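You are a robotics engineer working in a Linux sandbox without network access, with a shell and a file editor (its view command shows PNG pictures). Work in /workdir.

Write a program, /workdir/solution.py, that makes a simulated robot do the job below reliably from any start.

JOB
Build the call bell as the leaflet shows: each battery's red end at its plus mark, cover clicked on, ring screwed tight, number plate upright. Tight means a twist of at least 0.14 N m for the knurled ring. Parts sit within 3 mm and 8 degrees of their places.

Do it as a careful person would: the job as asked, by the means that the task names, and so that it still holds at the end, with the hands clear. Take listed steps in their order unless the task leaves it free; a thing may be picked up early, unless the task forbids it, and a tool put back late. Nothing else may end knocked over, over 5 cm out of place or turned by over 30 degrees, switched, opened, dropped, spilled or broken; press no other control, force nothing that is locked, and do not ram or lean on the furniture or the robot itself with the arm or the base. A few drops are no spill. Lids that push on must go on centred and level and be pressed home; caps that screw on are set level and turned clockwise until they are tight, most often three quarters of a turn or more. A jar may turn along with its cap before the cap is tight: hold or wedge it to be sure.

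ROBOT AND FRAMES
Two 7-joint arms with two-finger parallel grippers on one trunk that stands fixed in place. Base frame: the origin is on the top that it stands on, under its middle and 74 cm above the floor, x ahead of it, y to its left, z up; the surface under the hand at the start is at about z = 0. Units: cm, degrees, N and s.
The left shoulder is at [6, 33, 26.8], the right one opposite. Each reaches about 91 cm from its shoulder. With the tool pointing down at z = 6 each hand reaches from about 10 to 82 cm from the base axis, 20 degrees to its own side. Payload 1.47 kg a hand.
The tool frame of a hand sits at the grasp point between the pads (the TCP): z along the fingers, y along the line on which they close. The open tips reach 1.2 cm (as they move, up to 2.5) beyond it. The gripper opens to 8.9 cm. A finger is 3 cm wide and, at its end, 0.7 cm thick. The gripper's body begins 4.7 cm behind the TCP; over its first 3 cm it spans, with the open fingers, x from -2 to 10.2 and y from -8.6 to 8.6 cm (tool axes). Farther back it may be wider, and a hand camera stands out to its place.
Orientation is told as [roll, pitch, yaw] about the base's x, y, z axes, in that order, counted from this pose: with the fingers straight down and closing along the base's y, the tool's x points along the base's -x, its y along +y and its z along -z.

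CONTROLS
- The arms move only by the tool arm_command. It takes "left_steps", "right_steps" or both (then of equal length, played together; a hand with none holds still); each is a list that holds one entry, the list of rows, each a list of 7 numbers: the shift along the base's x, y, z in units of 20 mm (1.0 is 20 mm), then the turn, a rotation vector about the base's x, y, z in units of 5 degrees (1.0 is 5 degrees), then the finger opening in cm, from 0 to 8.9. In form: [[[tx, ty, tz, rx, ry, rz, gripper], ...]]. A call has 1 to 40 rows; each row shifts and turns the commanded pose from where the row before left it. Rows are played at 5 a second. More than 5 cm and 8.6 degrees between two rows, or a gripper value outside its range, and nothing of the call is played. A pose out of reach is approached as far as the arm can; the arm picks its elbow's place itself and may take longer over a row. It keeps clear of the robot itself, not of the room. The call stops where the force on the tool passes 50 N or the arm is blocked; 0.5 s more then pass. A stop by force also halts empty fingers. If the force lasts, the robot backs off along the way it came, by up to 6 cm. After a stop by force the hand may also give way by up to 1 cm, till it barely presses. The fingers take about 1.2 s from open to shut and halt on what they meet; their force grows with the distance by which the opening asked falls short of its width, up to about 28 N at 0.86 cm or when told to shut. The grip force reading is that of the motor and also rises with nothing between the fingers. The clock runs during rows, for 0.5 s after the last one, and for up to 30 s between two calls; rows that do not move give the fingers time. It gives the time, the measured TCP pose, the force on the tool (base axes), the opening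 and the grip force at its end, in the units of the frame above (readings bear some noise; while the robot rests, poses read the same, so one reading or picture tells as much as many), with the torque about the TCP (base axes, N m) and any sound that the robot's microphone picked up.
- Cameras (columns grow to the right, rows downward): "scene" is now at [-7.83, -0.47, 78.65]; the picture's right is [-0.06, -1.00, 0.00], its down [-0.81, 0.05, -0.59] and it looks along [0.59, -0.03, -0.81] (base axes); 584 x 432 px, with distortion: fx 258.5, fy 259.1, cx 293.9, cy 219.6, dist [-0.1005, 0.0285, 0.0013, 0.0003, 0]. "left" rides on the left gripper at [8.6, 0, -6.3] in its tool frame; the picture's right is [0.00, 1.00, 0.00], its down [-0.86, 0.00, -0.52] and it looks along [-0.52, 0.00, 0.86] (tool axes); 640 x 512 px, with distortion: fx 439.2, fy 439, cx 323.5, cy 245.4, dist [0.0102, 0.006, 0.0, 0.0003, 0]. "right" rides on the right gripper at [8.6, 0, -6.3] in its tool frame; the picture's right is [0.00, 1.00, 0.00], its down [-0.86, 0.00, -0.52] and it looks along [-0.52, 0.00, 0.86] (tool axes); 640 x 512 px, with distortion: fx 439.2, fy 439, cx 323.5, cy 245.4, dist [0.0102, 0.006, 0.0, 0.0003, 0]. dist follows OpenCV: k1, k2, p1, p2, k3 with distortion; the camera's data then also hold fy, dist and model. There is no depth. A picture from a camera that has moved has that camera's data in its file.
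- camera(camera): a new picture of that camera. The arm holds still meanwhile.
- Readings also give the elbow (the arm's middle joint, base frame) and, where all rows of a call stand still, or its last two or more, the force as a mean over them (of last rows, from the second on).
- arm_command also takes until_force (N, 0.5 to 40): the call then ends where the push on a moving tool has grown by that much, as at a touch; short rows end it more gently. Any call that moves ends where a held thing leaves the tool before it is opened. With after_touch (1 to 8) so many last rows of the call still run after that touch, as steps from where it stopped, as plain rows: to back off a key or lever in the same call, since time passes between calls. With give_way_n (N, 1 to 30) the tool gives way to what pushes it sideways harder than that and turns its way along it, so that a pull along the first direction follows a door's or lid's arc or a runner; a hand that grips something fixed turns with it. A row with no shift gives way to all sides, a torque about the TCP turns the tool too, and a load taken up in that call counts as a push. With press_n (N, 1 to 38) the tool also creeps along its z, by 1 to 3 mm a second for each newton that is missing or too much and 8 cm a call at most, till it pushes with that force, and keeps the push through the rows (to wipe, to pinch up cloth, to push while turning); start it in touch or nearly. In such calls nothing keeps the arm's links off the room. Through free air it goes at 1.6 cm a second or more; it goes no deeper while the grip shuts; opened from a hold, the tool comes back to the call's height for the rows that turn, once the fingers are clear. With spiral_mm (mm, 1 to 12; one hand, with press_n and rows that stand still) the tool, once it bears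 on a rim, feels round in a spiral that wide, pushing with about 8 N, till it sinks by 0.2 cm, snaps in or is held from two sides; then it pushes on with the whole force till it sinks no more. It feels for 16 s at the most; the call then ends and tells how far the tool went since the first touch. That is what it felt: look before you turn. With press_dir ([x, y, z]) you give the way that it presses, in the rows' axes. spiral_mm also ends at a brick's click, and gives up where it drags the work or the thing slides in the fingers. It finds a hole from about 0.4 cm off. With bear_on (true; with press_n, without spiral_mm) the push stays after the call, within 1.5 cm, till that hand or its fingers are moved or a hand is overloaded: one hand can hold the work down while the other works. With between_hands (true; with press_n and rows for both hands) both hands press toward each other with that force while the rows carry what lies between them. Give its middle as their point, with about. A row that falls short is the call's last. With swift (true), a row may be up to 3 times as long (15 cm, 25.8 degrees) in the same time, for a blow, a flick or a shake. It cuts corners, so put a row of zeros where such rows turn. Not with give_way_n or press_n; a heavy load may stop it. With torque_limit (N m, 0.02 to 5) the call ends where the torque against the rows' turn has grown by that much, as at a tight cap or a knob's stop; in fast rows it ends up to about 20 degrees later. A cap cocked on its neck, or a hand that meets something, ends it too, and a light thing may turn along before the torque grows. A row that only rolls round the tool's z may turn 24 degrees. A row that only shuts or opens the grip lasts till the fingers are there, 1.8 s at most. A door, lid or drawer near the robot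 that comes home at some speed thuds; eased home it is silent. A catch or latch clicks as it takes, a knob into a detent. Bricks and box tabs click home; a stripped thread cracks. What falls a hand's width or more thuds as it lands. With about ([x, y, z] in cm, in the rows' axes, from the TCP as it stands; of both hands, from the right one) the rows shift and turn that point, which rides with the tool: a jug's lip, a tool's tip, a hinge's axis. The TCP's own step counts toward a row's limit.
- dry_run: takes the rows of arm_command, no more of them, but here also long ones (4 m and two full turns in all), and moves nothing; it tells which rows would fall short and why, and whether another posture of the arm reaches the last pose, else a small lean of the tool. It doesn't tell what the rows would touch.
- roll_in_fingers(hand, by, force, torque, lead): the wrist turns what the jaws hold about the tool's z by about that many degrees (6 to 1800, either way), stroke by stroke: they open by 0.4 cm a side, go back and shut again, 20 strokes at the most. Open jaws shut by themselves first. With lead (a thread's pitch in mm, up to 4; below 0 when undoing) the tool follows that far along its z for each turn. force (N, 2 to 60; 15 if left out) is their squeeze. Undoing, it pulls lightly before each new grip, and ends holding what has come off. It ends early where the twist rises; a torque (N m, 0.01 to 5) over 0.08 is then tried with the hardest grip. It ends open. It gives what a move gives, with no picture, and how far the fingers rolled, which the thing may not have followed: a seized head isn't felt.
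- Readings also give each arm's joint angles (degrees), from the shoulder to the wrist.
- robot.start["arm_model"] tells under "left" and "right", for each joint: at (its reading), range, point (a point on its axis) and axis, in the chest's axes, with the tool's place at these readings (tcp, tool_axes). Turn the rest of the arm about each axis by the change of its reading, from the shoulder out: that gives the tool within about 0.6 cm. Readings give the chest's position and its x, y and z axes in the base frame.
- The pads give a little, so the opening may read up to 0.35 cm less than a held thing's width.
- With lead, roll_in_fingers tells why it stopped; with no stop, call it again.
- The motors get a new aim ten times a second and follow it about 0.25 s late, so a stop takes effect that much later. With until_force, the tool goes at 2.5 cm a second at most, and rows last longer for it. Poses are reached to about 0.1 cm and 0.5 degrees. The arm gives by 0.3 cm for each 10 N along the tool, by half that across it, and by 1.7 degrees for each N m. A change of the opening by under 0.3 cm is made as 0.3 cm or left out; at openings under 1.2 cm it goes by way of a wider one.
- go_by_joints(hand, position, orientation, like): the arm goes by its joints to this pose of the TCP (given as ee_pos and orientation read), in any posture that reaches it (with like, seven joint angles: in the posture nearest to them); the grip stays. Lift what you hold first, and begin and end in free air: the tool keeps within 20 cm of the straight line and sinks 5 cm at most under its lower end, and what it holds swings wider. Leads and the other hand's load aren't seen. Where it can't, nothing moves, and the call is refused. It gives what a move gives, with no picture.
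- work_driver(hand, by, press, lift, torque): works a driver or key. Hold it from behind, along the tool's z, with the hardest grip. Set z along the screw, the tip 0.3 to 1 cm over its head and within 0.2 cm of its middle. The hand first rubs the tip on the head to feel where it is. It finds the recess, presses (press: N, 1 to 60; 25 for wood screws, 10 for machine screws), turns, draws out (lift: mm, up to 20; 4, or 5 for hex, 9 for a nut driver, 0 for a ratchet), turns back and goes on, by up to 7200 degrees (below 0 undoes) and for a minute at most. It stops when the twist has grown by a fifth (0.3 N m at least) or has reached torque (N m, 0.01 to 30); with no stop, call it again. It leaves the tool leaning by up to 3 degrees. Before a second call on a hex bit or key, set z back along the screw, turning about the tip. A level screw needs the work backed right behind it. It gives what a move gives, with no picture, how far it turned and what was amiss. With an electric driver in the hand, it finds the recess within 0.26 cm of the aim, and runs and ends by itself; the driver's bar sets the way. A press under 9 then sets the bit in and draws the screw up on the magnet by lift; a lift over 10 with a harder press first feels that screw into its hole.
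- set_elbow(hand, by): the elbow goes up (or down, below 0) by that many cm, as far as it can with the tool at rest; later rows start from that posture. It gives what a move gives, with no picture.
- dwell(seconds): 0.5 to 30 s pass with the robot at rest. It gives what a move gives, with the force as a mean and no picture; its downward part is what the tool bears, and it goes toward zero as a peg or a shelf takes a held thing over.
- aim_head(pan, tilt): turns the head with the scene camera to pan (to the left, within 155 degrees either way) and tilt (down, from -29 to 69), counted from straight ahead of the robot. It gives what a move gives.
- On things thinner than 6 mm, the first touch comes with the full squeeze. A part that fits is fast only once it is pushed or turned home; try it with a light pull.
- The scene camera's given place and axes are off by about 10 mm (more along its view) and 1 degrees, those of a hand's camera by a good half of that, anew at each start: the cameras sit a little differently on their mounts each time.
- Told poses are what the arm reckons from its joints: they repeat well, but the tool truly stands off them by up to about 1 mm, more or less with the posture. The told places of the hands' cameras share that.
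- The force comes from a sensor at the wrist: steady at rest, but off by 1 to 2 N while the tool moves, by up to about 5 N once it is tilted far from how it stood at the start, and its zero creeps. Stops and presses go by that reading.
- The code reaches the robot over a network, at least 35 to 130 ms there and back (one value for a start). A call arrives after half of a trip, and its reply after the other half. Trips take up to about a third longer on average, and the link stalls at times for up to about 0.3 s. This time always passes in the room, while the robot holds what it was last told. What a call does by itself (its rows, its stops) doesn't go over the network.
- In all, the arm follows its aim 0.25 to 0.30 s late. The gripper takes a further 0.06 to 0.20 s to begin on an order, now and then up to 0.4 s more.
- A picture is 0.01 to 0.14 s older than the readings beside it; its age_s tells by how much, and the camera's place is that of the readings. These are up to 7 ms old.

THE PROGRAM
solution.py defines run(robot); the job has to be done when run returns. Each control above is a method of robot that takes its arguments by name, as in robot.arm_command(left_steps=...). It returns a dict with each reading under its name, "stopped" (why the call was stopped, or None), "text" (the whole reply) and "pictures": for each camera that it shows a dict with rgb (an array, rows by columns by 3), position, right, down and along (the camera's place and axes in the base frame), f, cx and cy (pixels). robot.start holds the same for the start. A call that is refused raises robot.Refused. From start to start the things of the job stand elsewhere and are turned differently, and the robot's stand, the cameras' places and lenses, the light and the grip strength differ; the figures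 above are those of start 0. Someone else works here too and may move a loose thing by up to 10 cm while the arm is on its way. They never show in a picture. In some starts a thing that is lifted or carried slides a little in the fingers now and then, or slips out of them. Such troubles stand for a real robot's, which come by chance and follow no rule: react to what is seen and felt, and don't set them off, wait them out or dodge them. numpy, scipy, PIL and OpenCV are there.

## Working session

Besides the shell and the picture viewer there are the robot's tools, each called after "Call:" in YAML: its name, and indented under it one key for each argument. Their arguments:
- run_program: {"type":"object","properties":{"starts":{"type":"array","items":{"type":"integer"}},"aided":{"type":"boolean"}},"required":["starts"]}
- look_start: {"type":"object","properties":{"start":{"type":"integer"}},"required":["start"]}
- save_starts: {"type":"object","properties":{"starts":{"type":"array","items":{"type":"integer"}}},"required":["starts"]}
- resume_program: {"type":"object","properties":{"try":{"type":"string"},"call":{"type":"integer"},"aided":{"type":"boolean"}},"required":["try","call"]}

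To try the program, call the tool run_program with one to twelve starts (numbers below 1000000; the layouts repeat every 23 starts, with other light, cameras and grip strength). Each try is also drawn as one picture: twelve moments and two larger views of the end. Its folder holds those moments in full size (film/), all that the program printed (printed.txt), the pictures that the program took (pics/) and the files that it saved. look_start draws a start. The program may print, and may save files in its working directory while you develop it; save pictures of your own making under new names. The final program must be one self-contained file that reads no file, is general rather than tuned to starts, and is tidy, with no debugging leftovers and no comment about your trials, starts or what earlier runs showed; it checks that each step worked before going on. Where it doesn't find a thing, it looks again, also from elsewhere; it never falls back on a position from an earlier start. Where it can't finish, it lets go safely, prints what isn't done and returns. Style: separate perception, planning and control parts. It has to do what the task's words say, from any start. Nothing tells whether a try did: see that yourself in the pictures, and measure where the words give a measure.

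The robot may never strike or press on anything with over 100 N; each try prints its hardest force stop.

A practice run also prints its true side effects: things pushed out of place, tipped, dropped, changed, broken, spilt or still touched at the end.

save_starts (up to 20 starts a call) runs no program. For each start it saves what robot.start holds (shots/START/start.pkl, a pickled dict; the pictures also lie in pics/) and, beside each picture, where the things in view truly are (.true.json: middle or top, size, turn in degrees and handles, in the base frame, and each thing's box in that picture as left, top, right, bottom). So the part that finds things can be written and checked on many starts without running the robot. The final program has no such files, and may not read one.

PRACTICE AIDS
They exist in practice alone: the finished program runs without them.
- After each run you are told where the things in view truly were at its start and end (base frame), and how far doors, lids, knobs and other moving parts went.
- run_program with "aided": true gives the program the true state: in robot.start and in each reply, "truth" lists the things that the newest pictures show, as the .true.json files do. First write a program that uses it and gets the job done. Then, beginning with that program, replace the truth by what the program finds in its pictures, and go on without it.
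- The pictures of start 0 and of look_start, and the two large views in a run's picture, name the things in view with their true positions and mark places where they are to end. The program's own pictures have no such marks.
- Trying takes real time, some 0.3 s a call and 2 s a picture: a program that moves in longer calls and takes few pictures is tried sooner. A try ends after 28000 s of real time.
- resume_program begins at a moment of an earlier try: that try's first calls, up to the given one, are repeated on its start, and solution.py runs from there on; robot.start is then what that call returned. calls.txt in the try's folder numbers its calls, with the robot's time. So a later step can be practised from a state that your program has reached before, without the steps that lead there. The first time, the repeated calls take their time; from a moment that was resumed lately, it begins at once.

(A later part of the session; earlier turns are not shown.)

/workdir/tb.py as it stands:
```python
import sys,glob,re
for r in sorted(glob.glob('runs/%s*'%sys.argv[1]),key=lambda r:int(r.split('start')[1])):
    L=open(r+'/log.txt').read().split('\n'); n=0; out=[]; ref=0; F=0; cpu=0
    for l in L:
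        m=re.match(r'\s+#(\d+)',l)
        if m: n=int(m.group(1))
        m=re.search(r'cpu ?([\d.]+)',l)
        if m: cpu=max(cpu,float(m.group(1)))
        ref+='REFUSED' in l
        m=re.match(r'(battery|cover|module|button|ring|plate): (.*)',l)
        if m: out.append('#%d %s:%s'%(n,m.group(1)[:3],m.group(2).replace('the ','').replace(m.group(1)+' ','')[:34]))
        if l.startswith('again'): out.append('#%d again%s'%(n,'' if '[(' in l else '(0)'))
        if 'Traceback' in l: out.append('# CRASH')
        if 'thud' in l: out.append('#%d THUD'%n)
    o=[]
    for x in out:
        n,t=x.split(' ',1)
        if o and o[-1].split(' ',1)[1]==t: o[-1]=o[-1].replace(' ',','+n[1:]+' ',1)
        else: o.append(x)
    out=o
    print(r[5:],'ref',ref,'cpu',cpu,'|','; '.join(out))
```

```bash
cd /workdir; python tb.py 038 2>&1 | cut -c1-500; python sc.py 038_start202 | tail -32 | cut -c1-330
```

```text
038_start198 ref 6 cpu 9.3 | 
038_start202 ref 0 cpu 15.7 | #151 cov:slipped out of fingers; #376,386 pla:it did not go into its seat; #398 pla:slipped out of fingers; #403 again; #407,409 again(0); #411 again; #419,421,423 again(0); #433,441 again; #441 pla:cannot be made out clearly; #457 again(0); #459 again; #463,465,467 again(0); #475,479 again; #483,486,488,496,508,522 again(0); #533 again; #537,539,541,549,561,575 again(0); #586 again; #586 pla:cannot be made out clearly; #590,592,594 again(0); #602 again; #606,608,61
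038_start209 ref 0 cpu 9.3 | #147 cov:slipped out of fingers
038_start211 ref 1 cpu 10.0 | 
038_start212 ref 1 cpu 23.8 | #57 bat:fingers met something on way down; #72 bat:right arm fell short; #100 bat:slipped out of fingers; #315 but:slipped out of fingers; #360 rin:fingers did not close on it; #460,471 pla:it did not go into its seat
038_start221 ref 1 cpu 9.6 | 
038_start225 ref 0 cpu 9.5 | 
038_start232 ref 0 cpu 9.4 | 
038_start234 ref 0 cpu 9.9 | 
038_start235 ref 9 cpu 9.4 | #41 bat:fingers met something on way down; #56 bat:right arm fell short; #83,103,121 bat:slipped out of fingers; #200 bat:there is no clear way for right ar
038_start244 ref 2 cpu 9.0 | #279 rin:slipped out of fingers; #396 pla:left hand met something on its way
038_start258 ref 0 cpu 29.3 | #61 bat:slipped out of fingers
951/p318 pla (23.6 21.2 1.7) y129 t91 s43/35 again again again again again again again[57.6,-20.6,1.2],0.57
1003/p339 pla (50.3 -25.5 2.8) y-137 t142 s14/0 again again again again[60.5,-19.5,0.2],0.67
1019/p347 pla (52.4 -24.0 2.5) y-142 t142 s28/30 again again again again[48.7,-25.7,0.2],0.57
1035/p355 pla (39.3 -16.1 3.0) y-32 t101 s57/0 [the plate cannot be made out clearly]
1040/p357 pla (39.6 -16.0 1.9) y40 t58 s0/52
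1044/p359 pla (41.1 -16.4 3.8) y-174 t130 s29/31 again again again again[60.0,-18.9,1.2],0.66
1060/p367 pla (52.5 -23.8 2.5) y38 t142 s9/0 again again again again[51.4,27.1,4.0],0.51
1078/p375 pla (50.8 26.3 0.2) y35 t90 s28/31 again again again again again[49.9,26.3,1.2],0.68
1107/p387 pla (50.1 26.3 2.2) y36 t104 s36/51
1112/p389 pla (50.6 26.8 2.0) y-144 t107 s32/50 again again again again again again again[57.7,-20.5,1.2],0.58 [the plate cannot be made out clearly]
1176/p414 pla (53.1 -23.5 3.1) y-149 t145 s0/22 again again again again[60.5,-19.6,0.2],0.67
1192/p422 pla (53.5 -22.9 2.7) y-139 t143 s30/39 again[94.4,-45.9,1.2],0.55
1201/p424 pla (84.0 -53.2 3.6) y-58 t15 s19/15 again[81.7,-39.2,0.2],0.55
1205/p426 pla (70.9 -42.2 0.7) y-96 t88 s9/0 again again again again[33.1,23.1,3.7],0.57
1223/p434 pla (29.8 27.5 1.4) y42 t109 s61/0
1227/p436 pla (38.5 19.6 2.0) y-171 t105 s28/29 again again again again[38.7,42.3,4.0],0.46 [the plate cannot be made out clearly]
1243/p444 pla (34.7 38.8 4.0) y30 t33 s62/20
1247/p446 pla (38.9 42.0 4.0) y36 t0 s0/48 again[38.9,42.1,4.0],0.58
1251/p448 pla (35.3 38.9 3.4) y37 t12 s72/56 plan 3.7 chk0.00 [the plate is no longer where it was]
1258/p451 pla (33.4 30.4 1.3) y126 t90 s26/27 again again again again again[38.7,42.1,4.0],0.48
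1287/p463 pla (39.9 42.4 3.6) y35 t14 s40/59
1291/p465 pla (43.9 46.0 3.0) y-140 t149 s56/45 again[48.6,28.3,4.0],0.52
1295/p467 pla (50.3 26.6 1.4) y36 t78 s47/50
1299/p469 pla (50.6 26.2 1.4) y36 t72 s44/47 again again again[38.8,42.3,4.0],0.47
1307/p473 pla (38.5 42.0 4.5) y36 t2 s71/35 plan 3.5 chk0.31 [the plate is no longer where it was]
1321/p480 pla (34.6 38.7 4.0) y30 t33 s63/27
1325/p482 pla (41.0 43.5 4.2) y39 t44 s18/70 again[38.9,42.0,4.0],0.67
1329/p484 pla (38.7 42.6 3.0) y36 t13 s27/58
1333/p486 pla (28.8 64.4 2.2) y90 t102 s0/51 again again again[50.4,26.4,0.2],0.59
1341/p490 pla (50.5 26.0 1.0) y36 t76 s38/52
1345/p492 pla (50.3 26.6 2.2) y-144 t122 s47/36 again again again again again[35.3,24.3,3.7],0.57 [the plate cannot be made out clearly]
1375/p504 pla (30.0 26.3 1.5) y-144 t100 s66/49 [plate (need at least one array to concatenate)]
```

```bash
cd /workdir && grep -n 'stock\|calibrate\|REFUSED' runs/038_start258/log.txt | cut -c1-420 | tail -16
```

```text
14:calibrate [1. 1. 1. 1.] [-0.0132, 0.1989, -0.3074, 0.3759, -0.3378, 0.37]
15:stock [('leaflet', [19.6, -46.2, 13.2], 132, 0.49), ('foot', [20.5, -2.6, 1.3], 129, 0.0), ('battery board', [26.7, -20.3, 0.5], -92, 0.74), ('parts board', [27.8, 18.2, 1.0], -92, 0.73), ('battery', [45.8, -11.2, 1.7], 91, 0.55), ('module', [20.8, 17.2, 2.0], -146, 0.78), ('button', [32.8, 26.3, 1.7], -108, 0.9), ('ring', [28.9, 18.1, 2.1], 159, 0.89), ('plate', [35.4, 17.8, 4.0], -92, 0.8)]
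19:stock [('leaflet', [19.6, -46.2, 13.2], 132, 0.49), ('foot', [20.5, -2.6, 1.3], 129, 0.0), ('battery board', [26.7, -20.3, 0.5], -92, 0.64), ('parts board', [27.8, 18.2, 1.0], -92, 0.73), ('cover', [30.1, -25.2, 1.1], 21, 0.72), ('module', [20.8, 17.2, 2.0], -146, 0.78), ('button', [32.8, 26.3, 1.7], -152, 0.9), ('ring', [28.9, 18.1, 2.1], -17, 0.88), ('plate', [35.4, 17.8, 4.0], -92, 0.79)]
24:stock [('leaflet', [19.6, -46.2, 13.2], 132, 0.49), ('foot', [20.5, -2.6, 1.3], 129, 0.0), ('battery board', [26.7, -20.3, 0.5], -92, 0.68), ('parts board', [27.8, 18.2, 1.0], -92, 0.73), ('cover', [30.1, -25.1, 1.1], -159, 0.72), ('module', [20.8, 17.2, 2.0], 42, 0.82), ('button', [32.8, 26.4, 1.7], -141, 0.91), ('ring', [28.9, 18.1, 2.1], -19, 0.88), ('plate', [35.4, 17.9, 4.0], -92, 0.8)]
27:stock [('leaflet', [19.6, -46.2, 13.2], 132, 0.49), ('foot', [20.5, -2.6, 1.3], 129, 0.0), ('battery board', [26.7, -20.3, 0.5], -92, 0.69), ('parts board', [27.8, 18.2, 1.0], -92, 0.72), ('cover', [30.1, -25.1, 1.1], -160, 0.71), ('module', [20.8, 17.2, 2.0], 42, 0.82), ('button', [32.8, 26.4, 1.7], -142, 0.88), ('ring', [28.9, 18.1, 2.1], 128, 0.89), ('plate', [35.4, 17.9, 4.0], -91, 0.8)]
30:stock [('leaflet', [19.6, -46.2, 13.2], 132, 0.49), ('foot', [20.5, -2.6, 1.3], 129, 0.0), ('battery board', [26.7, -20.3, 0.5], -92, 0.68), ('parts board', [27.8, 18.2, 1.0], -92, 0.72), ('cover', [30.1, -25.2, 1.1], -159, 0.72), ('module', [20.8, 17.2, 2.0], 42, 0.82), ('button', [32.8, 26.4, 1.7], -142, 0.88), ('ring', [28.9, 18.1, 2.1], 133, 0.88), ('plate', [35.4, 17.9, 4.0], -92, 0.8)]
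35:stock [('leaflet', [19.6, -46.2, 13.2], 132, 0.49), ('foot', [20.5, -2.6, 1.3], 129, 0.0), ('battery board', [26.7, -20.3, 0.5], -92, 0.68), ('parts board', [27.8, 18.2, 1.0], -92, 0.73), ('cover', [30.1, -25.2, 1.1], 21, 0.72), ('module', [20.9, 17.2, 2.0], -55, 0.82), ('button', [32.8, 26.4, 1.7], -142, 0.88), ('ring', [28.9, 18.1, 2.1], -39, 0.87), ('plate', [35.4, 17.9, 4.0], -92, 0.81)]
41:stock [('leaflet', [19.6, -46.2, 13.2], 132, 0.49), ('foot', [20.5, -2.6, 1.3], 129, 0.0), ('battery board', [26.5, -20.4, 0.5], -92, 0.67), ('parts board', [27.8, 18.2, 1.0], -92, 0.73), ('cover', [30.2, -25.0, 2.1], 18, 0.67), ('module', [20.9, 17.2, 2.0], -56, 0.82), ('button', [32.8, 26.4, 1.7], -130, 0.88), ('ring', [28.9, 18.1, 2.1], 131, 0.87), ('plate', [35.4, 17.9, 4.0], -92, 0.8)]
44:calibrate [1. 1. 1. 1.] [0.3799, -1.044, 0.6039, 0.0357, -0.035, -0.2737]
45:stock [('leaflet', [19.6, -46.2, 13.2], 132, 0.49), ('foot', [20.5, -2.6, 1.3], 129, 0.0), ('battery board', [26.8, -20.2, 0.5], -92, 0.74), ('parts board', [27.8, 18.2, 1.0], -92, 0.73), ('battery', [12.4, -22.8, 0.7], -60, 0.76), ('cover', [30.9, -24.1, 2.1], -161, 0.81), ('module', [20.9, 17.2, 2.0], -56, 0.82), ('button', [32.8, 26.4, 1.7], -142, 0.88), ('ring', [28.9, 18.1, 2.1], 126, 0.87), ('plate', [35.4, 
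48:stock [('leaflet', [19.6, -46.2, 13.2], 132, 0.49), ('foot', [20.5, -2.6, 1.3], 129, 0.0), ('battery board', [26.7, -20.2, 0.5], -92, 0.75), ('parts board', [27.8, 18.2, 1.0], -92, 0.73), ('battery', [12.3, -22.8, 0.7], -59, 0.79), ('cover', [30.8, -24.1, 2.1], -162, 0.82), ('module', [20.9, 17.2, 2.0], -56, 0.82), ('button', [32.8, 26.4, 1.7], -130, 0.88), ('ring', [28.9, 18.1, 2.1], 124, 0.87), ('plate', [35.4, 
53:stock [('leaflet', [19.6, -46.2, 13.2], 132, 0.49), ('foot', [20.5, -2.6, 1.3], 129, 0.0), ('battery board', [26.7, -20.2, 0.5], -92, 0.75), ('parts board', [27.8, 18.2, 1.0], -92, 0.73), ('battery', [12.4, -22.9, 0.7], -60, 0.78), ('cover', [30.9, -24.1, 2.1], -162, 0.82), ('module', [20.9, 17.2, 2.0], -56, 0.82), ('button', [32.8, 26.4, 1.7], -130, 0.88), ('ring', [28.9, 18.1, 2.1], 133, 0.87), ('plate', [35.4, 
```

```bash
cd /workdir && python sc.py 038_start202 | grep ' pla ' | head -9 | cut -c1-400; grep -n -i 'passed\|blocked\|backed' runs/038_start202/log.txt | cut -c1-420 | head; awk '/#366 /,/#404 /' runs/038_start202/log.txt | cut -c1-190
```

```text
350/p74 pla (49.1 28.2 4.1) y-144 t0 s73/70 plan 2.9 chk0.87 held r12 w0.48 i273 pl1.3 touch0.50 touchcpu0.0>0.40 [it did not go into its seat] pl0.5 touch0.51 touchcpu0.0>0.38 [it did not go into its seat] held r12 w0.48 i250 pl0.7 [the plate slipped out of the fingers]
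403/p83 pla (20.9 14.6 1.7) y128 t96 s0/34 again[39.3,13.5,0.2],0.59
407/p85 pla (37.9 15.3 2.6) y-165 t64 s44/40 again again again[33.3,22.7,3.7],0.56
415/p89 pla (37.7 15.5 2.6) y-166 t81 s27/61
419/p91 pla (38.2 15.7 1.8) y-156 t68 s26/61 again again again again[38.5,42.3,4.0],0.47
437/p99 pla (37.8 40.8 4.0) y36 t11 s61/12
441/p101 pla (42.0 44.2 4.2) y37 t18 s22/64 again[39.0,42.1,4.0],0.5 [the plate cannot be made out clearly]
453/p107 pla (39.2 42.1 3.1) y36 t12 s39/68
457/p109 pla (40.2 42.6 3.3) y41 t148 s45/44 again again[37.4,16.7,0.2],0.56
1561:   #1196 t2291 cpu0.0 go r [48.13, -74.74, 36.04] [2.3, 10.0, 132.6] F [-3.8, 1.6, -0.1] Mz 0.06 w 4.0 q [-40, 16, -4, 78, -2, 76, 4] dq 16  ['stopped (right hand): the force on the tool passed its limit at 250 N (the readings are from after the stop); the commanded pose is now the measured one']
   #366 t624 cpu0.0 ar r [26.34, 25.92, 12.51] [0.0, 12.0, 35.6] F [-1.4, -0.2, -0.1] Mz 0.04 w 0.48 {'until_force': 12} 
   #367 t626 cpu0.0 ar r [26.33, 25.91, 7.81] [0.1, 11.9, 36.1] F [-1.7, -0.2, 0.2] Mz 0.05 w 0.48 {'until_force': 12} 
   #368 picture 78 right cpu 0.0
   follow foot [0.83 0.78 0.69] change [ 0.03  0.01  0.08 -0.06 -0.03 -0.06]
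   #369 t628 cpu0.2 ar r [26.3, 26.03, 7.8] [0.1, 12.0, 35.6] F [-1.5, -0.3, 0.3] Mz 0.03 w 0.48 {'until_force': 12} 
   #370 t629 cpu0.0 ar r [26.42, 25.91, 7.81] [-0.2, 11.5, 35.5] F [-1.5, -0.2, 0.0] Mz 0.03 w 0.48 {'until_force': 12} 
   #371 t630 cpu0.0 ar r [26.32, 25.99, 7.78] [0.1, 12.0, 36.1] F [-1.3, 0.0, 0.2] Mz 0.04 w 0.48 {'until_force': 12} 
   #372 t631 cpu0.0 ar r [26.35, 26.01, 7.57] [-0.1, 11.6, 35.6] F [-2.6, -0.8, -0.1] Mz 0.05 w 0.48 {'until_force': 12} 
   #373 t634 cpu0.0 ar r [26.35, 25.98, 6.79] [-0.1, 11.5, 35.5] F [-1.6, -0.5, 0.8] Mz 0.03 w 0.48 {'until_force': 4.5} ['stopped in row 10 (right hand): TOUCHt']
   first touch 0.50
   #374 t651 cpu0.0 ar r [26.13, 25.7, 6.69] [0.9, 10.3, 36.1] F [1.4, 3.2, 9.9] Mz 0.0 w 0.48 {'press_n': 16, 'press_dir': [0.0, 0.0, -1.0], 'spiral_mm': 2.5} ['the right tool went since th
   #375 t652 cpu0.0 ar r [26.15, 25.65, 6.69] [1.1, 10.1, 35.5] F [2.7, 5.1, 4.3] Mz 0.05 w 0.48  
   after spiral 0.40
   #376 t654 cpu0.0 ar r [25.98, 25.55, 11.76] [-0.6, 12.5, 36.0] F [-1.3, -0.2, 0.4] Mz 0.04 w 0.48  
plate: it did not go into its seat
   placing 0.5
   #377 t655 cpu0.0 go r [26.31, 25.93, 12.47] [0.0, 11.7, 35.6] F [-1.4, -0.1, 0.0] Mz 0.04 w 0.48 q [66, 45, 4, 68, 4, 77, -148] dq 3  
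   #378 picture 79 right cpu 0.0
   follow foot [0.43 0.86 0.76] change [-0.14 -0.39  0.05 -0.01 -0.02  0.94]
   #379 t656 cpu0.2 ar r [26.2, 25.54, 12.47] [0.1, 11.6, 36.6] F [-1.6, -0.4, 0.1] Mz 0.04 w 0.48 {'until_force': 12} 
   #380 t659 cpu0.0 ar r [26.11, 25.56, 7.85] [-0.2, 12.4, 37.0] F [-1.4, -0.2, 0.3] Mz 0.04 w 0.48 {'until_force': 12} 
   #381 t660 cpu0.0 ar r [26.13, 25.55, 7.73] [0.0, 11.8, 36.6] F [-1.3, 0.0, 0.3] Mz 0.04 w 0.48 {'until_force': 12} 
   #382 picture 80 right cpu 0.0
   follow foot [0.79 0.74 0.64] change [-0.03  0.    0.07 -0.05 -0.02 -0.02]
   #383 t664 cpu0.2 ar r [26.1, 25.56, 6.8] [0.0, 11.8, 36.6] F [-1.8, -0.5, 0.8] Mz 0.04 w 0.48 {'until_force': 4.5} ['stopped in row 11 (right hand): TOUCHt']
   first touch 0.51
   #384 t681 cpu0.0 ar r [26.0, 25.13, 6.67] [1.8, 10.9, 37.2] F [0.4, -3.5, 5.7] Mz 0.17 w 0.51 {'press_n': 16, 'press_dir': [0.0, 0.0, -1.0], 'spiral_mm': 2.5} ['the right tool went since 
   #385 t682 cpu0.0 ar r [25.98, 25.14, 6.67] [1.5, 10.8, 37.2] F [1.5, -1.3, 3.8] Mz 0.12 w 0.48  
   after spiral 0.38
   #386 t684 cpu0.0 ar r [25.81, 25.62, 12.11] [0.5, 12.0, 36.9] F [-1.4, 0.0, 0.5] Mz 0.04 w 0.48  
plate: it did not go into its seat
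   #387 t701 cpu15.7 go r [28.79, 22.46, 16.64] [-0.1, 12.1, 35.6] F [-1.4, 0.0, 0.2] Mz 0.04 w 0.48 q [60, 38, 8, 72, 1, 80, -149] dq 4  
   #388 t702 cpu0.0 go r [30.94, 17.05, 14.14] [0.3, 11.8, 14.3] F [-1.0, 0.1, 0.6] Mz 0.03 w 0.48 q [56, 28, 5, 93, 7, 67, -136] dq 2  
   #389 t703 cpu0.0 go r [32.08, 10.0, 11.1] [0.0, 11.9, -8.3] F [-1.5, -0.4, 0.1] Mz 0.0 w 0.48 q [52, 18, 2, 113, 12, 55, -124] dq 1  
   #390 t706 cpu0.0 ar r [31.97, 10.01, 6.43] [0.0, 11.9, -8.2] F [-1.1, 0.1, 0.4] Mz 0.02 w 0.48 {'until_force': 4.5} 
   #391 t709 cpu0.0 ar r [31.98, 10.05, 5.34] [-0.2, 12.3, -8.8] F [-1.3, -0.2, 0.9] Mz 0.01 w 0.48 {'until_force': 4.5} ['stopped in row 10 (right hand): TOUCHt']
   #392 t710 cpu0.0 ar r [31.91, 10.0, 5.32] [-0.1, 12.3, -8.8] F [-1.2, -0.1, 0.3] Mz 0.01 w 1.22  
   #393 t711 cpu0.0 ar r [32.0, 9.95, 4.88] [0.0, 11.9, -8.2] F [-1.1, 0.0, 0.3] Mz 0.02 w 1.22 {'until_force': 4.5} 
   #394 t713 cpu0.0 ar r [32.12, 9.95, 4.98] [0.0, 11.9, -8.2] F [-1.1, 0.0, 0.3] Mz 0.01 w 0.48  
   #395 picture 81 right cpu 0.0
   imprint plate 250 30
   #396 t715 cpu0.1 ar r [32.03, 9.97, 10.23] [0.0, 11.9, -8.2] F [-1.2, 0.1, 0.2] Mz 0.02 w 0.48  
   placing 0.7
   #397 t716 cpu0.4 go r [32.64, 9.87, 13.25] [0.0, 11.8, -8.2] F [-1.3, -0.1, 0.1] Mz 0.01 w 0.48 q [50, 17, 4, 111, 11, 58, -124] dq 0  
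   #398 t718 cpu0.0 go r [30.96, 17.59, 14.31] [0.2, 12.0, 14.7] F [-1.1, -0.1, 0.3] Mz 0.03 w 0.0 q [56, 29, 5, 91, 7, 68, -137] dq 3  ['stopped (right hand): the held thing left the tool; 
plate: the plate slipped out of the fingers
   #399 t719 cpu0.4 go r [30.39, 17.46, 14.55] [0.0, -0.1, 14.8] F [-1.1, -0.1, 0.4] Mz 0.01 w 0.0 q [61, 22, 4, 102, -2, 56, -129] dq 3  
   #400 t721 cpu0.0 ar r [30.38, 17.46, 14.54] [0.0, -0.1, 14.8] F [-1.0, -0.1, 0.4] Mz 0.01 w 4.0  
   #401 picture 82 right cpu 0.0
   #402 t724 cpu0.2 go r [29.95, 20.32, 14.21] [-0.1, -13.0, -75.1] F [-1.2, -0.3, 0.2] Mz 0.04 w 4.0 q [68, 35, 1, 80, -8, 75, -33] dq 1  
   #403 picture 83 right cpu 0.0
   follow foot [0.51 0.47 0.36] change [-0.   -0.18 -0.01 -0.01 -0.01  0.92]
locate plate [20.95 14.55  1.74] yaw 127.6 tilt 95.7 [0.   0.34]
again plate [([39.3, 13.5, 0.2], 0.59)]
   #404 t729 cpu4.3 go r [39.24, 16.48, 11.45] [-0.1, -12.9, -89.6] F [-0.6, -0.5, 0.0] Mz 0.01 w 4.0 q [60, 40, -2, 77, -6, 74, -30] dq 1  
```

```bash
cd /workdir && python - <<'EOF'
import cv2,numpy as np
d='runs/038_start202/'
ims=[cv2.imread(d+'v%03d.png'%n) for n in (83,84,85,89)]
cv2.imwrite('m1.png',np.vstack([np.hstack(ims[:2]),np.hstack(ims[2:])]))
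d='runs/038_start258/'
ims=[cv2.resize(cv2.imread(d+'v%03d.png'%n),(480,384)) for n in (1,2,3,4,5,6)]
cv2.imwrite('m2.png',np.vstack([np.hstack(ims[:3]),np.hstack(ims[3:])]))
EOF
awk '/#1190 /,/#1200 /' runs/038_start202/log.txt | cut -c1-190
```

```text
   #1190 picture 421 left cpu 0.0
   #1191 t2280 cpu0.1 go l [59.04, -17.08, 11.43] [0.0, -12.9, -60.0] F [-0.3, 0.5, 1.1] Mz 0.01 w 6.14 q [42, 50, 0, 64, 5, 53, 160] dq 0  
   #1192 picture 422 left cpu 0.0
locate plate [ 53.54 -22.95   2.69] yaw -139.2 tilt 142.6 [0.3  0.39]
again plate [([94.4, -45.9, 1.2], 0.55)]
   #1193 t2286 cpu3.4 go l [49.58, -9.57, 45.83] [18.0, -25.7, -95.9] F [0.0, 0.9, 0.9] Mz -0.04 w 6.14 q [35, 5, 6, 85, 10, 61, 127] dq 1  
   #1194 t2288 cpu0.0 go l [58.19, 39.57, 42.54] [15.9, 2.2, -106.2] F [-0.3, 0.3, 0.7] Mz -0.01 w 6.14 q [7, -1, -16, 91, 4, 75, 64] dq 17  
   #1195 t2290 cpu0.0 go l [27.6, 70.5, 40.37] [0.3, 1.4, -120.1] F [-0.5, 0.5, 0.9] Mz 0.0 w 6.14 q [-55, -8, -4, 97, 0, 90, 0] dq 2  
   #1196 t2291 cpu0.0 go r [48.13, -74.74, 36.04] [2.3, 10.0, 132.6] F [-3.8, 1.6, -0.1] Mz 0.06 w 4.0 q [-40, 16, -4, 78, -2, 76, 4] dq 16  ['stopped (right hand): the force on the tool pas
   #1197 t2293 cpu0.1 go r [47.22, -73.13, 45.78] [2.2, 9.6, 132.6] F [-2.3, 0.7, -0.9] Mz 0.04 w 4.0 q [-40, 20, -4, 56, -1, 95, 3] dq 0  
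   #1198 t2295 cpu0.0 go r [88.86, -44.34, 11.33] [0.0, 31.0, 164.9] F [-2.3, 1.2, -1.3] Mz -0.05 w 4.0 q [-8, 72, 2, 35, -8, 43, 12] dq 3  
   #1199 picture 423 right cpu 0.0
   #1200 t2296 cpu0.1 go r [88.83, -44.37, 11.37] [-0.1, 31.2, 164.8] F [-2.5, 0.9, -1.0] Mz -0.04 w 4.0 q [-8, 71, 2, 36, -8, 42, 12] dq 3  
```

View /workdir/m1.png

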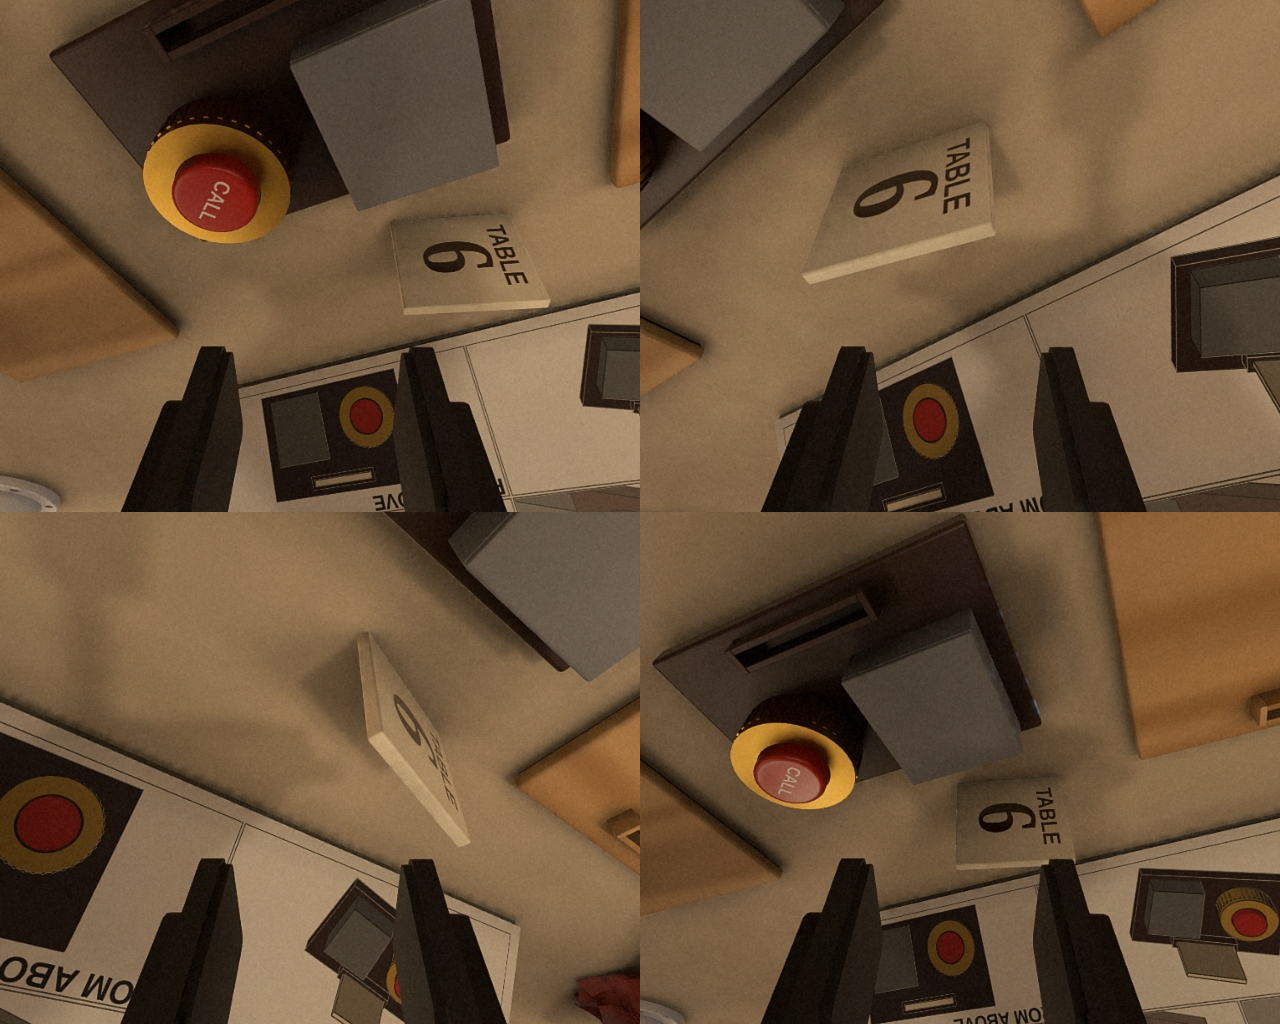

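View /workdir/m2.png

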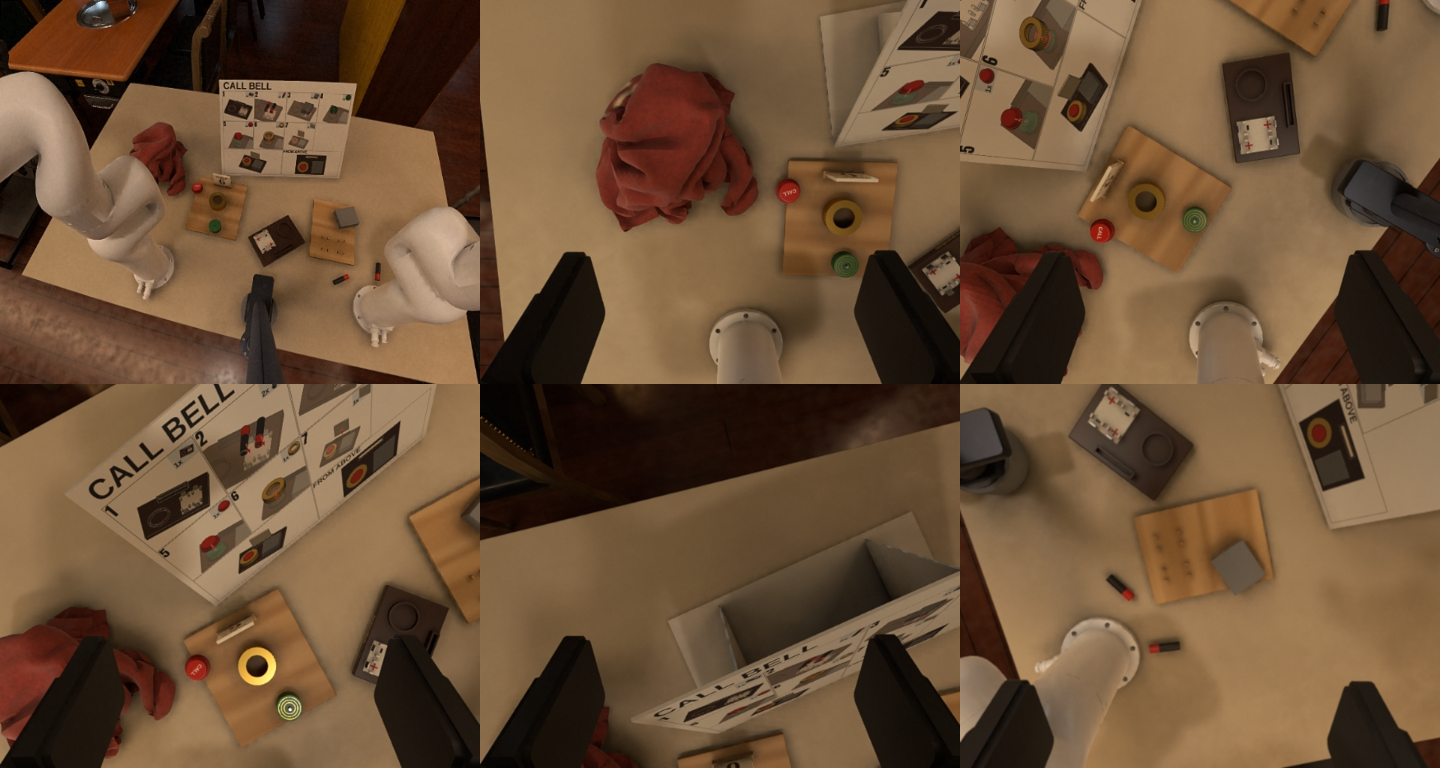

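View /workdir/runs/038_start202/film.png

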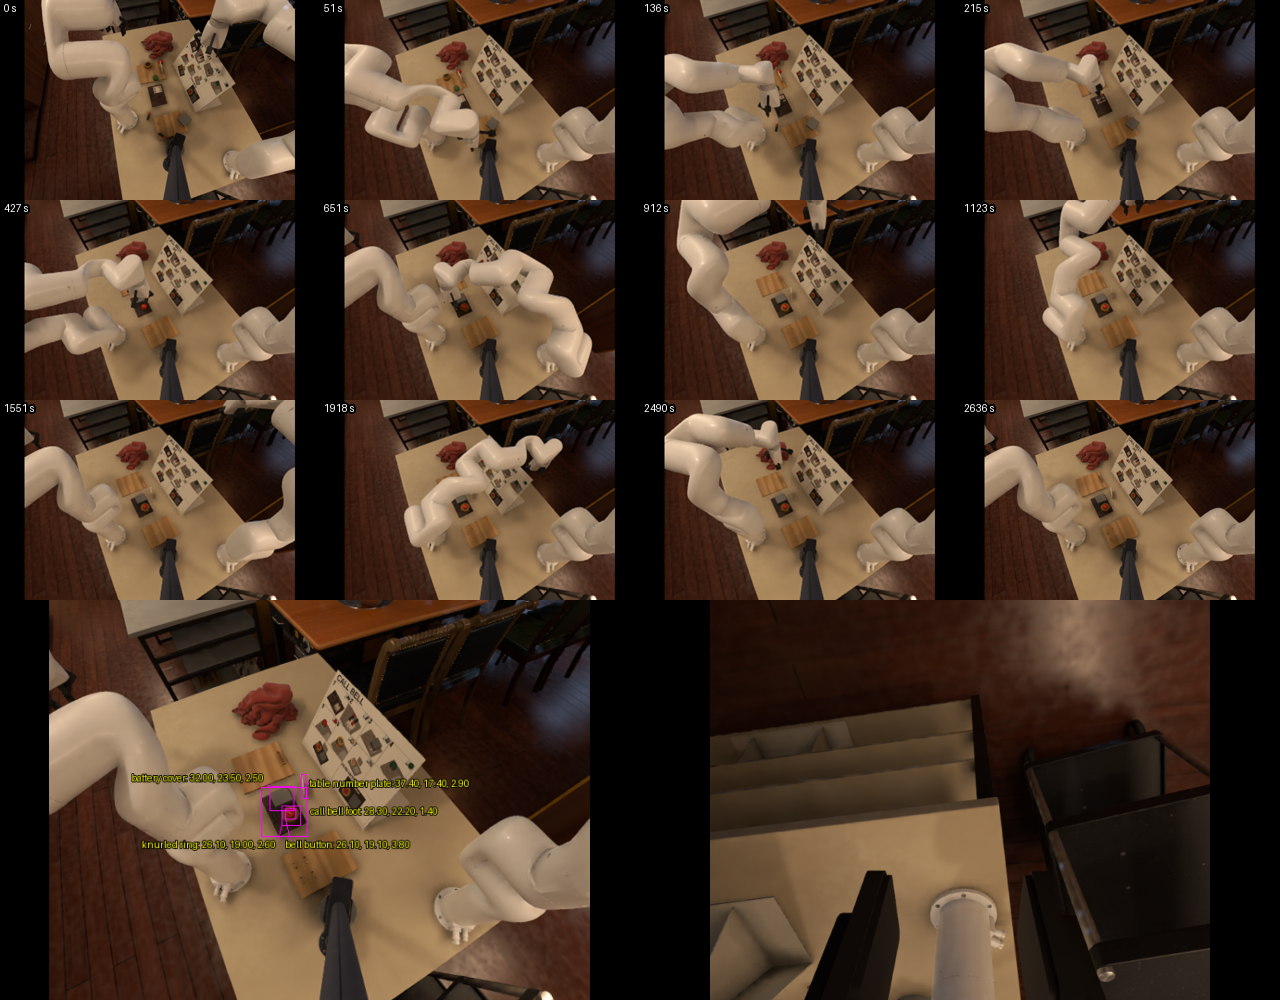

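```bash
cd /workdir && sed -n 1,151p src/b_models.py; sed -n 1,85p src/c2_search.py
```

```text
# ======================================================================================
# Models: the things of the kit, the gripper and the arms
# ======================================================================================

OVER = turn(y=180)


class Falls:
    """What a part is like when it has fallen: the turns that lead to its other lies, and its paint in those.

    pattern gives points on one face that show edges, by which that face is told from its like.
    """

    def __init__(self, turns=(), pattern=(), paint=None):
        self.turns, self.pattern, self.paint = turns, np.reshape(pattern, (-1, 3)), paint


class Shape:
    """What a kind of thing is made of, in its own frame.

    solids show their edges, marks are outlines on them, studs only stand in the way;
    paint gives points that look like each colour from above and from the sides;
    a soft shape shows only its silhouette; mistakes are the turns by which a first guess may be off;
    a round shape has an axis, 0 for x or 2 for z.
    """

    def __init__(self, solids, paint, marks=(), studs=(), soft=False, mistakes=(0,), axis=None, falls=Falls()):
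        self.solids, self.marks, self.studs = list(solids), list(marks), list(studs)
        self.paint = {colour: np.array(points, float) for colour, points in paint.items()}
        self.soft, self.mistakes, self.axis, self.falls = soft, mistakes, axis, falls
        self.corners = np.concatenate([piece.corners() for piece in self.solids or self.marks])
        self.middle = (self.corners.min(0) + self.corners.max(0)) / 2
        self.top = self.corners[:, 2].max()
        self.reach = np.linalg.norm(self.corners - self.middle, axis=1).max()
        self.skin = np.concatenate([piece.skin(1.2) for piece in self.solids or self.marks])
        self.lies = [np.eye(4)] + [self.resting(fall) for fall in falls.turns]

    def resting(self, frame):
        """That pose, shifted so that the shape rests on the level zero with its middle above the origin."""
        return shift(*-apply(frame, self.middle)[:2], -apply(frame, self.corners)[:, 2].min()) @ frame


def around(centre, half):
    return centre - half, centre + half


def rings(*circles):
    return np.concatenate([radius * circle(12) + height * UP for radius, height in circles])


def spread_over(half_x, half_y, heights, count=5):
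    return grid(np.linspace(-half_x, half_x, count), np.linspace(-half_y, half_y, count), heights)


HOLDER, COLLAR, SLOT = (3.7, -1.2), (-3.7, -1.2), (0.0, 3.9)
FLOOR = 1.4
BAYS = (HOLDER[0] - 1.35, HOLDER[0] + 1.35)


def posts(bays, y, zs):
    """The eight posts that keep two batteries from rolling."""
    return [Box(around(bay + dx, 0.15), around(y + dy, 0.3), zs)
            for bay, dx, dy in grid(bays, (-0.9, 0.9), (-1.8, 1.8))]


def foot_shape(fitted=()):
    """The foot with the parts that have been fitted to it, given as pairs of a shape and its seat."""
    base = Box(around(0, 7.46), around(0, 4.97), (0.22, 1.3))
    holder = Box(around(HOLDER[0], 2.46), around(HOLDER[1], 2.86), (FLOOR, 1.66))
    slot = Box(around(SLOT[0], 3.25), around(SLOT[1], 0.6), (FLOOR, 2.35))
    mouth = Mark(grid(around(SLOT[0], 2.96), around(SLOT[1], 0.3), [2.35])[[0, 1, 3, 2, 0]])
    solids, studs = [base, holder, slot, Drum(2.36, (FLOOR, 1.96), COLLAR, 2.02)], posts(BAYS, HOLDER[1], (1.7, 2.4))
    studs += [Box(around(bay, 0.45), around(HOLDER[1] + end, 0.1), (1.7, 2.7))
              for bay, end in grid(BAYS, (-2.62, 2.62))]
    top = spread_over(6.7, 4.2, [1.3], 7)
    top = top[(holder.distance(top) > 1.0) & (np.linalg.norm(top[:, :2] - COLLAR, axis=1) > 3.0 * bool(fitted))]
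    paint = {"dark": top} if fitted else {"dark": top, "white": spread_over(1.9, 0.8, [1.7], 4) + (*HOLDER, 0)}
    for shape, seat in fitted:
        (solids if "grey" in shape.paint else studs).extend(solid.moved(seat) for solid in shape.solids)
        if "grey" in shape.paint:
            paint["grey"] = apply(seat, shape.paint["grey"])
    return Shape(solids, paint, [mouth], studs, mistakes=(0, 60, 120, 180, 240, 300) if fitted else (0,))


def battery_shape():
    """A battery that lies along x, with its red end ahead."""
    axle = shift(z=0.7) @ turn(y=90)
    paint = {"dark": apply(axle, rings((0.35, -2), (0.35, -1), (0.35, 0.1))),
             "red": apply(axle, rings((0.35, 1.4), (0.35, 2)))}
    return Shape([Drum(0.68, zs).moved(axle) for zs in ((-2.44, 0.83), (0.83, 2.44))], paint, axis=0)


def leaflet_shape():
    slope, length = np.degrees(np.arctan2(9.65, 26.5)), np.hypot(9.65, 26.5)
    hanging = Box((-21, 21), (-0.05, 0.05), (-length, 0))
    sheets = [hanging.moved(shift(z=26.5) @ turn(x=side * slope)) for side in (-1, 1)]
    face = grid(np.linspace(-19.5, 19.5, 9), [0], np.linspace(-12.5, 12.5, 6))
    return Shape(sheets, {"print": np.concatenate([apply(sheet.frame, face) for sheet in sheets])})


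def fingers_shape():
    """The wide open fingers in the tool frame, with the outline that they show to the hand camera."""
    lines = np.array([[(-1.603, 4.523, -1.48), (-1.611, 4.523, 0.52)], [(-0.903, 4.523, 1.216), (0.997, 4.523, 1.224)],
                      [(1.397, 4.72, 1.214), (1.397, 5.08, 1.214)], [(1.514, 5.216, 0.632), (1.517, 5.216, -0.168)]])
    return Shape([], {"dark": grid((-1.1, 0, 1.1), (-4.55, 4.55), (-1, 0, 0.9))},
                 [Mark(line * (1, side, 1)) for line in lines for side in (-1, 1)])


def cover_shape():
    rim = Mark(grid(around(0, 2.57), around(0, 2.97), [0])[[0, 1, 3, 2, 0]]).skin(0.4)
    falls = Falls([OVER, turn(x=90), turn(x=-90), turn(y=90), turn(y=-90)], rim,
                  {"drab": spread_over(2.4, 2.8, [0.4, 1.8], 4)})
    return Shape([Box(around(0, 2.78), around(0, 3.18), (0, 2.15))], {"grey": spread_over(2.4, 2.8, [2.15])},
                 mistakes=range(0, 180, 30), falls=falls)


def plate_shape():
    heading = grid(np.linspace(-1.8, 1.8, 10), (-0.24, 0.24), (4.7, 5.2))
    margins = np.r_[grid((-2.4, 2.4), [0], (1.5, 2.5, 3.5)), spread_over(2.4, 0, [0.4])[::5]]
    writing = np.r_[heading[::3], grid([0], [0], (2, 3, 4))]
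    return Shape([Box(around(0, 2.88), around(0, 0.24), (0, 5.98))],
                 {"cream": spread_over(2.5, 0, [1.6, 3.5, 5.5, 5.9])},
                 falls=Falls([turn(x=90), turn(x=-90)], heading, {"blank": margins, "ink": writing}))


SHAPES = {
    "fingers": fingers_shape(),
    "foot": foot_shape(),
    "battery": battery_shape(),
    "cover": cover_shape(),
    "module": Shape([Drum(1.95, (0.08, 1.6)), Drum(0.29, (1.6, 2.0))],
                    {"green": rings((1.65, 0.35), (1.65, 1.3), (1, 1))}, axis=2,
                    falls=Falls([OVER, turn(y=-90)], rings((0.9, 1.6), (1.2, 1.6), (1.5, 1.6)))),
    "button": Shape([Drum(1.96, (0.03, 0.18)), Drum(1.56, (0.18, 1.44))],
                    {"red": rings((1.7, 0.1), (1.3, 1.2), (1, 0.5))}, soft=True, axis=2,
                    falls=Falls([OVER, turn(y=-106)], rings((0.15, 1.44), (0.3, 1.44), (0.45, 1.44)))),
    "ring": Shape([Drum(2.8, (0.03, 2.18), bore=1.65)],
                  {"brass": rings((2.5, 0.4), (2.5, 1.9), (2.05, 2.15))}, axis=2,
                  falls=Falls([OVER, turn(y=-90)], 2.45 * circle(36))),
    "plate": plate_shape(),
    "battery board": Shape([Box(around(0, 6.96), around(0, 9.47), (0, 0.96))], {"wood": spread_over(6.2, 8.7, [1], 7)},
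                           studs=posts((-2.5, 2.5), -5, (1, 1.7)), mistakes=(0, 45, 90, 135)),
    "parts board": Shape([Box(around(0, 8.46), around(0, 9.46), (0, 0.96)),
                          Box(around(0, 3.23), around(7.5, 0.58), (1, 1.97))],
                         {"wood": spread_over(7.7, 8.7, [1], 7)}, mistakes=range(0, 360, 45)),
    "leaflet": leaflet_shape(),
}
PARTS = ("battery", "cover", "module", "button", "ring", "plate")
STAND = shift(0, 7.5, 1.0)


# ======================================================================================
# Perception: searching the pictures for things
# ======================================================================================

def ramp(values, zero, one):
    return np.clip((values - zero) / (one - zero), 0, 1)


def tones(view):
    """Lightness, redness and blueness of each pixel, on a log scale on which the table is zero."""
    logs = np.log((view.rgb * (120 / view.camera.table).astype(np.float32) + 6) / 126)
    return 0.6 * logs[..., 0] + 0.4 * logs[..., 1], logs[..., 0] - logs[..., 1], logs[..., 2] - logs[..., 1]


def likeness(view, colour):
    """How much each pixel looks like that colour, from 0 to 1."""
    if colour not in view.cache:
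        light, red, blue = tones(view)
        pale, ruddy = blue - red, red + 0.45 * blue
        cool = ramp(ruddy, 0.1, 0.04)
        view.cache[colour] = {
            "red": lambda: ramp(ruddy, 0.2, 0.4) * np.maximum(ramp(red + 0.8 * light, 0.2, 0.4), ramp(red, 0.78, 0.95)),
            "cloth": lambda: ramp(ruddy, 0.35, 0.5) * ramp(light, -1.5, -1.2) * ramp(red, 1.0, 0.85),
            "green": lambda: ramp(red, -0.05, -0.18) * ramp(blue, 0.03, -0.08) * ramp(light, 0.55, 0.35),
            "brass": lambda: np.maximum(ramp(blue, -0.28, -0.45) * ramp(red, -0.25, -0.1) * ramp(ruddy, 0.25, 0.1),
                                        ramp(light, 0.4, 0.55) * ramp(pale, 0.1, -0.1)),
            "dark": lambda: ramp(light, -0.25, -0.7) * ramp(ruddy, 0.45, 0.3) * ramp(blue, -0.55, -0.35),
            "white": lambda: ramp(pale, 0.04, 0.12) * ramp(light, -0.4, -0.1),
            "grey": lambda: ramp(pale, 0.02, 0.14) * ramp(light, 0.1, -0.1) * ramp(light, -1.1, -0.8) * cool,
            "drab": lambda: ramp(pale, 0.0, 0.07) * ramp(light, 0.1, -0.1) * ramp(light, -1.3, -1.0) * cool,
            "print": lambda: ramp(pale, 0.04, 0.11) * ramp(light, -1.0, -0.6) * cool,
            "cream": lambda: ramp(pale, -0.24, -0.12) * ramp(light, -0.8, -0.4) * ramp(ruddy, 0.15, 0.08),
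            "ink": lambda: lettering(view, light),
            "blank": lambda: likeness(view, "cream") * (1 - likeness(view, "ink")),
            "wood": lambda: (ramp(pale, -0.12, -0.24) * ramp(blue, -0.55, -0.38)
                             * ramp(ruddy, 0.25, 0.12) * ramp(red, 0, 0.08)),
        }[colour]().astype(np.float16)
    return view.cache[colour]


def lettering(view, light):
    """How much each pixel seems to lie among thin dark strokes on a light ground."""
    size = max(2, round(0.55 * view.focal[0] / view.eye[2]))
    strokes = cv2.morphologyEx(light, cv2.MORPH_BLACKHAT, np.ones((2 * size + 1, 2 * size + 1)))
    return cv2.dilate(ramp(strokes, 0.25, 0.5) * ramp(light + strokes, -0.6, -0.3), np.ones((size | 1, size | 1)))


def edge_pixels(view):
    """Which pixels lie on an edge, and for each pixel the direction of the normal."""
    lifted = 16 * np.sqrt(view.rgb + 10)
    dx, dy = cv2.Sobel(lifted, cv2.CV_32F, 1, 0), cv2.Sobel(lifted, cv2.CV_32F, 0, 1)
    xx, xy, yy = (dx * dx).sum(2), (dx * dy).sum(2), (dy * dy).sum(2)
    strength, direction = np.sqrt(xx + yy), 0.5 * np.arctan2(2 * xy, xx - yy)
    low = max(14.0, 2.8 * float(np.median(strength)))
    slopes = [(4 * strength * wave(direction)).astype(np.int16) for wave in (np.cos, np.sin)]
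    return cv2.Canny(*slopes, 4 * low, 7 * low, L2gradient=True) > 0, direction


def edge_distances(view):
    """For eight directions of the normal, each pixel's distance from the nearest edge that runs so."""
    if "edges" not in view.cache:
        edges, direction = edge_pixels(view)
        groups = [edges & (np.cos(2 * direction - k * np.pi / 4) > 0.7) for k in range(8)]
        distances = [cv2.distanceTransform(np.uint8(~group), cv2.DIST_L2, 3) for group in groups]
        view.cache["edges"] = np.minimum(distances, 60).astype(np.float16)
    return view.cache["edges"]


def open_pixels(view, things):
    """The part of the picture that shows neither the robot nor one of the things."""
    mask = np.zeros(view.rgb.shape[:2], np.uint8)
    mask[2:-2, 2:-2] = 1
    bodies = [apply(thing.frame, solid.corners()) for thing in things if "board" not in thing.kind
              for solid in thing.shape.solids] + view.robot_bodies
    if view.tool is not None:
        swell = 0.1 if view.camera.calibrated else 1.0
        boxes = finger_boxes(view.opening) + link_boxes(view.opening)
        bodies += [apply(view.tool, box.corners(swell)) for box in boxes]
    for corners in bodies:
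        ahead = apply(inverse(view.frame), corners)[:, 2] > 0.6
        if ahead.any():
            cv2.fillConvexPoly(mask, cv2.convexHull(np.int32(np.rint(view.project(corners[ahead])))), 0)
    return mask
```

```bash
cd /workdir && sed -n 228,366p src/b_models.py | grep -n 'def \|"""\|column'; sed -n 1,100p src/c1_views.py | grep -n 'def \|class \|"""'; ls *.py | tr '\n' ' '; grep -l 'v%03d' *.py | tr '\n' ' '
```

```text
3:def tip_depth(opening):
4:    """How far the fingertips reach beyond the TCP; they swing on links."""
8:def finger_boxes(opening):
17:def link_boxes(opening):
22:def body_boxes(opening):
30:def fingertip_points(opening):
31:    """Points close together on the ends of the fingers, in the tool frame."""
37:def gripper_points(opening):
38:    """Points on the fingers and points on the rest of the gripper, in the tool frame."""
45:    """The kinematics of one arm."""
47:    def __init__(self, start, hand):
56:        self.column = [Drum(radius, zs, self.shoulder[:2])
59:    def forward(self, joints):
60:        """For each row of joint angles: the tool's pose, the joints' places and their axes."""
75:    def solve(self, tools, seeds, free_rounds=0):
76:        """Joint angles near the seeds for each tool pose, and whether they reach it.
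79:        """
97:    def postures(self, tools):
98:        """Joint angles with the elbow up for each tool pose; close to the shoulder the wrist is turned over."""
112:    def spheres(self, joints):
113:        """Centres and radii of balls that cover the arm from the upper arm to the flange."""
123:    def all_spheres(self, joints):
124:        """Centres and radii of balls that cover the column, the arm and the gripper in one posture."""
126:        column = grid(*self.shoulder[:2, None], (4, 12, 20, 28))
128:        return np.r_[column, centres[0], hand], np.r_[5.5, 5.5, 7, 7, radii, 9, 4, 7]
130:    def bodies(self, joints):
131:        """Convex heaps of points that cover the arm, with its column and its gripper."""
136:        column = np.concatenate([solid.corners() for solid in self.column])
137:        return [column, hand] + [np.r_[a, b] for a, b in zip(balls, balls[1:])]
5:def told_pose(picture):
10:class Camera:
11:    """What has been learned about a camera: how it truly sits, and how it shows the table's colour."""
13:    def __init__(self, mount=None):
21:class View:
22:    """One picture, with the gripper's place at that moment if the camera rides on one."""
24:    def __init__(self, camera, picture, opening=None, robot_bodies=()):
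36:    def frame(self):
40:    def eye(self):
43:    def project(self, points):
53:    def rays(self, pixels):
58:    def on_level(self, pixels, height):
59:        """Where the rays through the pixels meet the level plane at that height."""
63:    def indices(self, pixels):
66:    def read(self, image, pixels):
67:        """The values of an image at the nearest pixels."""
70:    def shows(self, points, things=()):
71:        """Which points lie in the picture, and are hidden neither by the fingers nor by the things."""
86:def outline(thing, view, others, spacing=7.0):
87:    """Points on the thing's edges that the view shows, in the thing's frame, and the edges' normals in the picture."""
an1.py an2.py an3.py bundle.py collect.py data.py dev.py dev_drop.py dev_plain.py e1.py e10.py e11.py e12.py e13.py e14.py e15.py e16.py e17.py e18.py e19.py e2.py e20.py e21.py e22.py e23.py e3.py e30.py e31.py e32.py e33.py e34.py e35.py e4.py e40.py e41.py e42.py e43.py e44.py e45.py e46.py e47.py e5.py e50.py e51.py e6.py e60.py e7.py e8.py e9.py ed.py kin0.py lab.py lg.py lint.py mont.py p1.py sc.py show.py sim.py solution.py st.py t.py t2.py t3.py t4.py t5.py t6.py t7.py t8.py t9.py tab.py tb.py tp.py tr.py x1.py xlib.py dev.py dev_plain.py e11.py e14.py e21.py e23.py show.py solution.py t6.py 
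```

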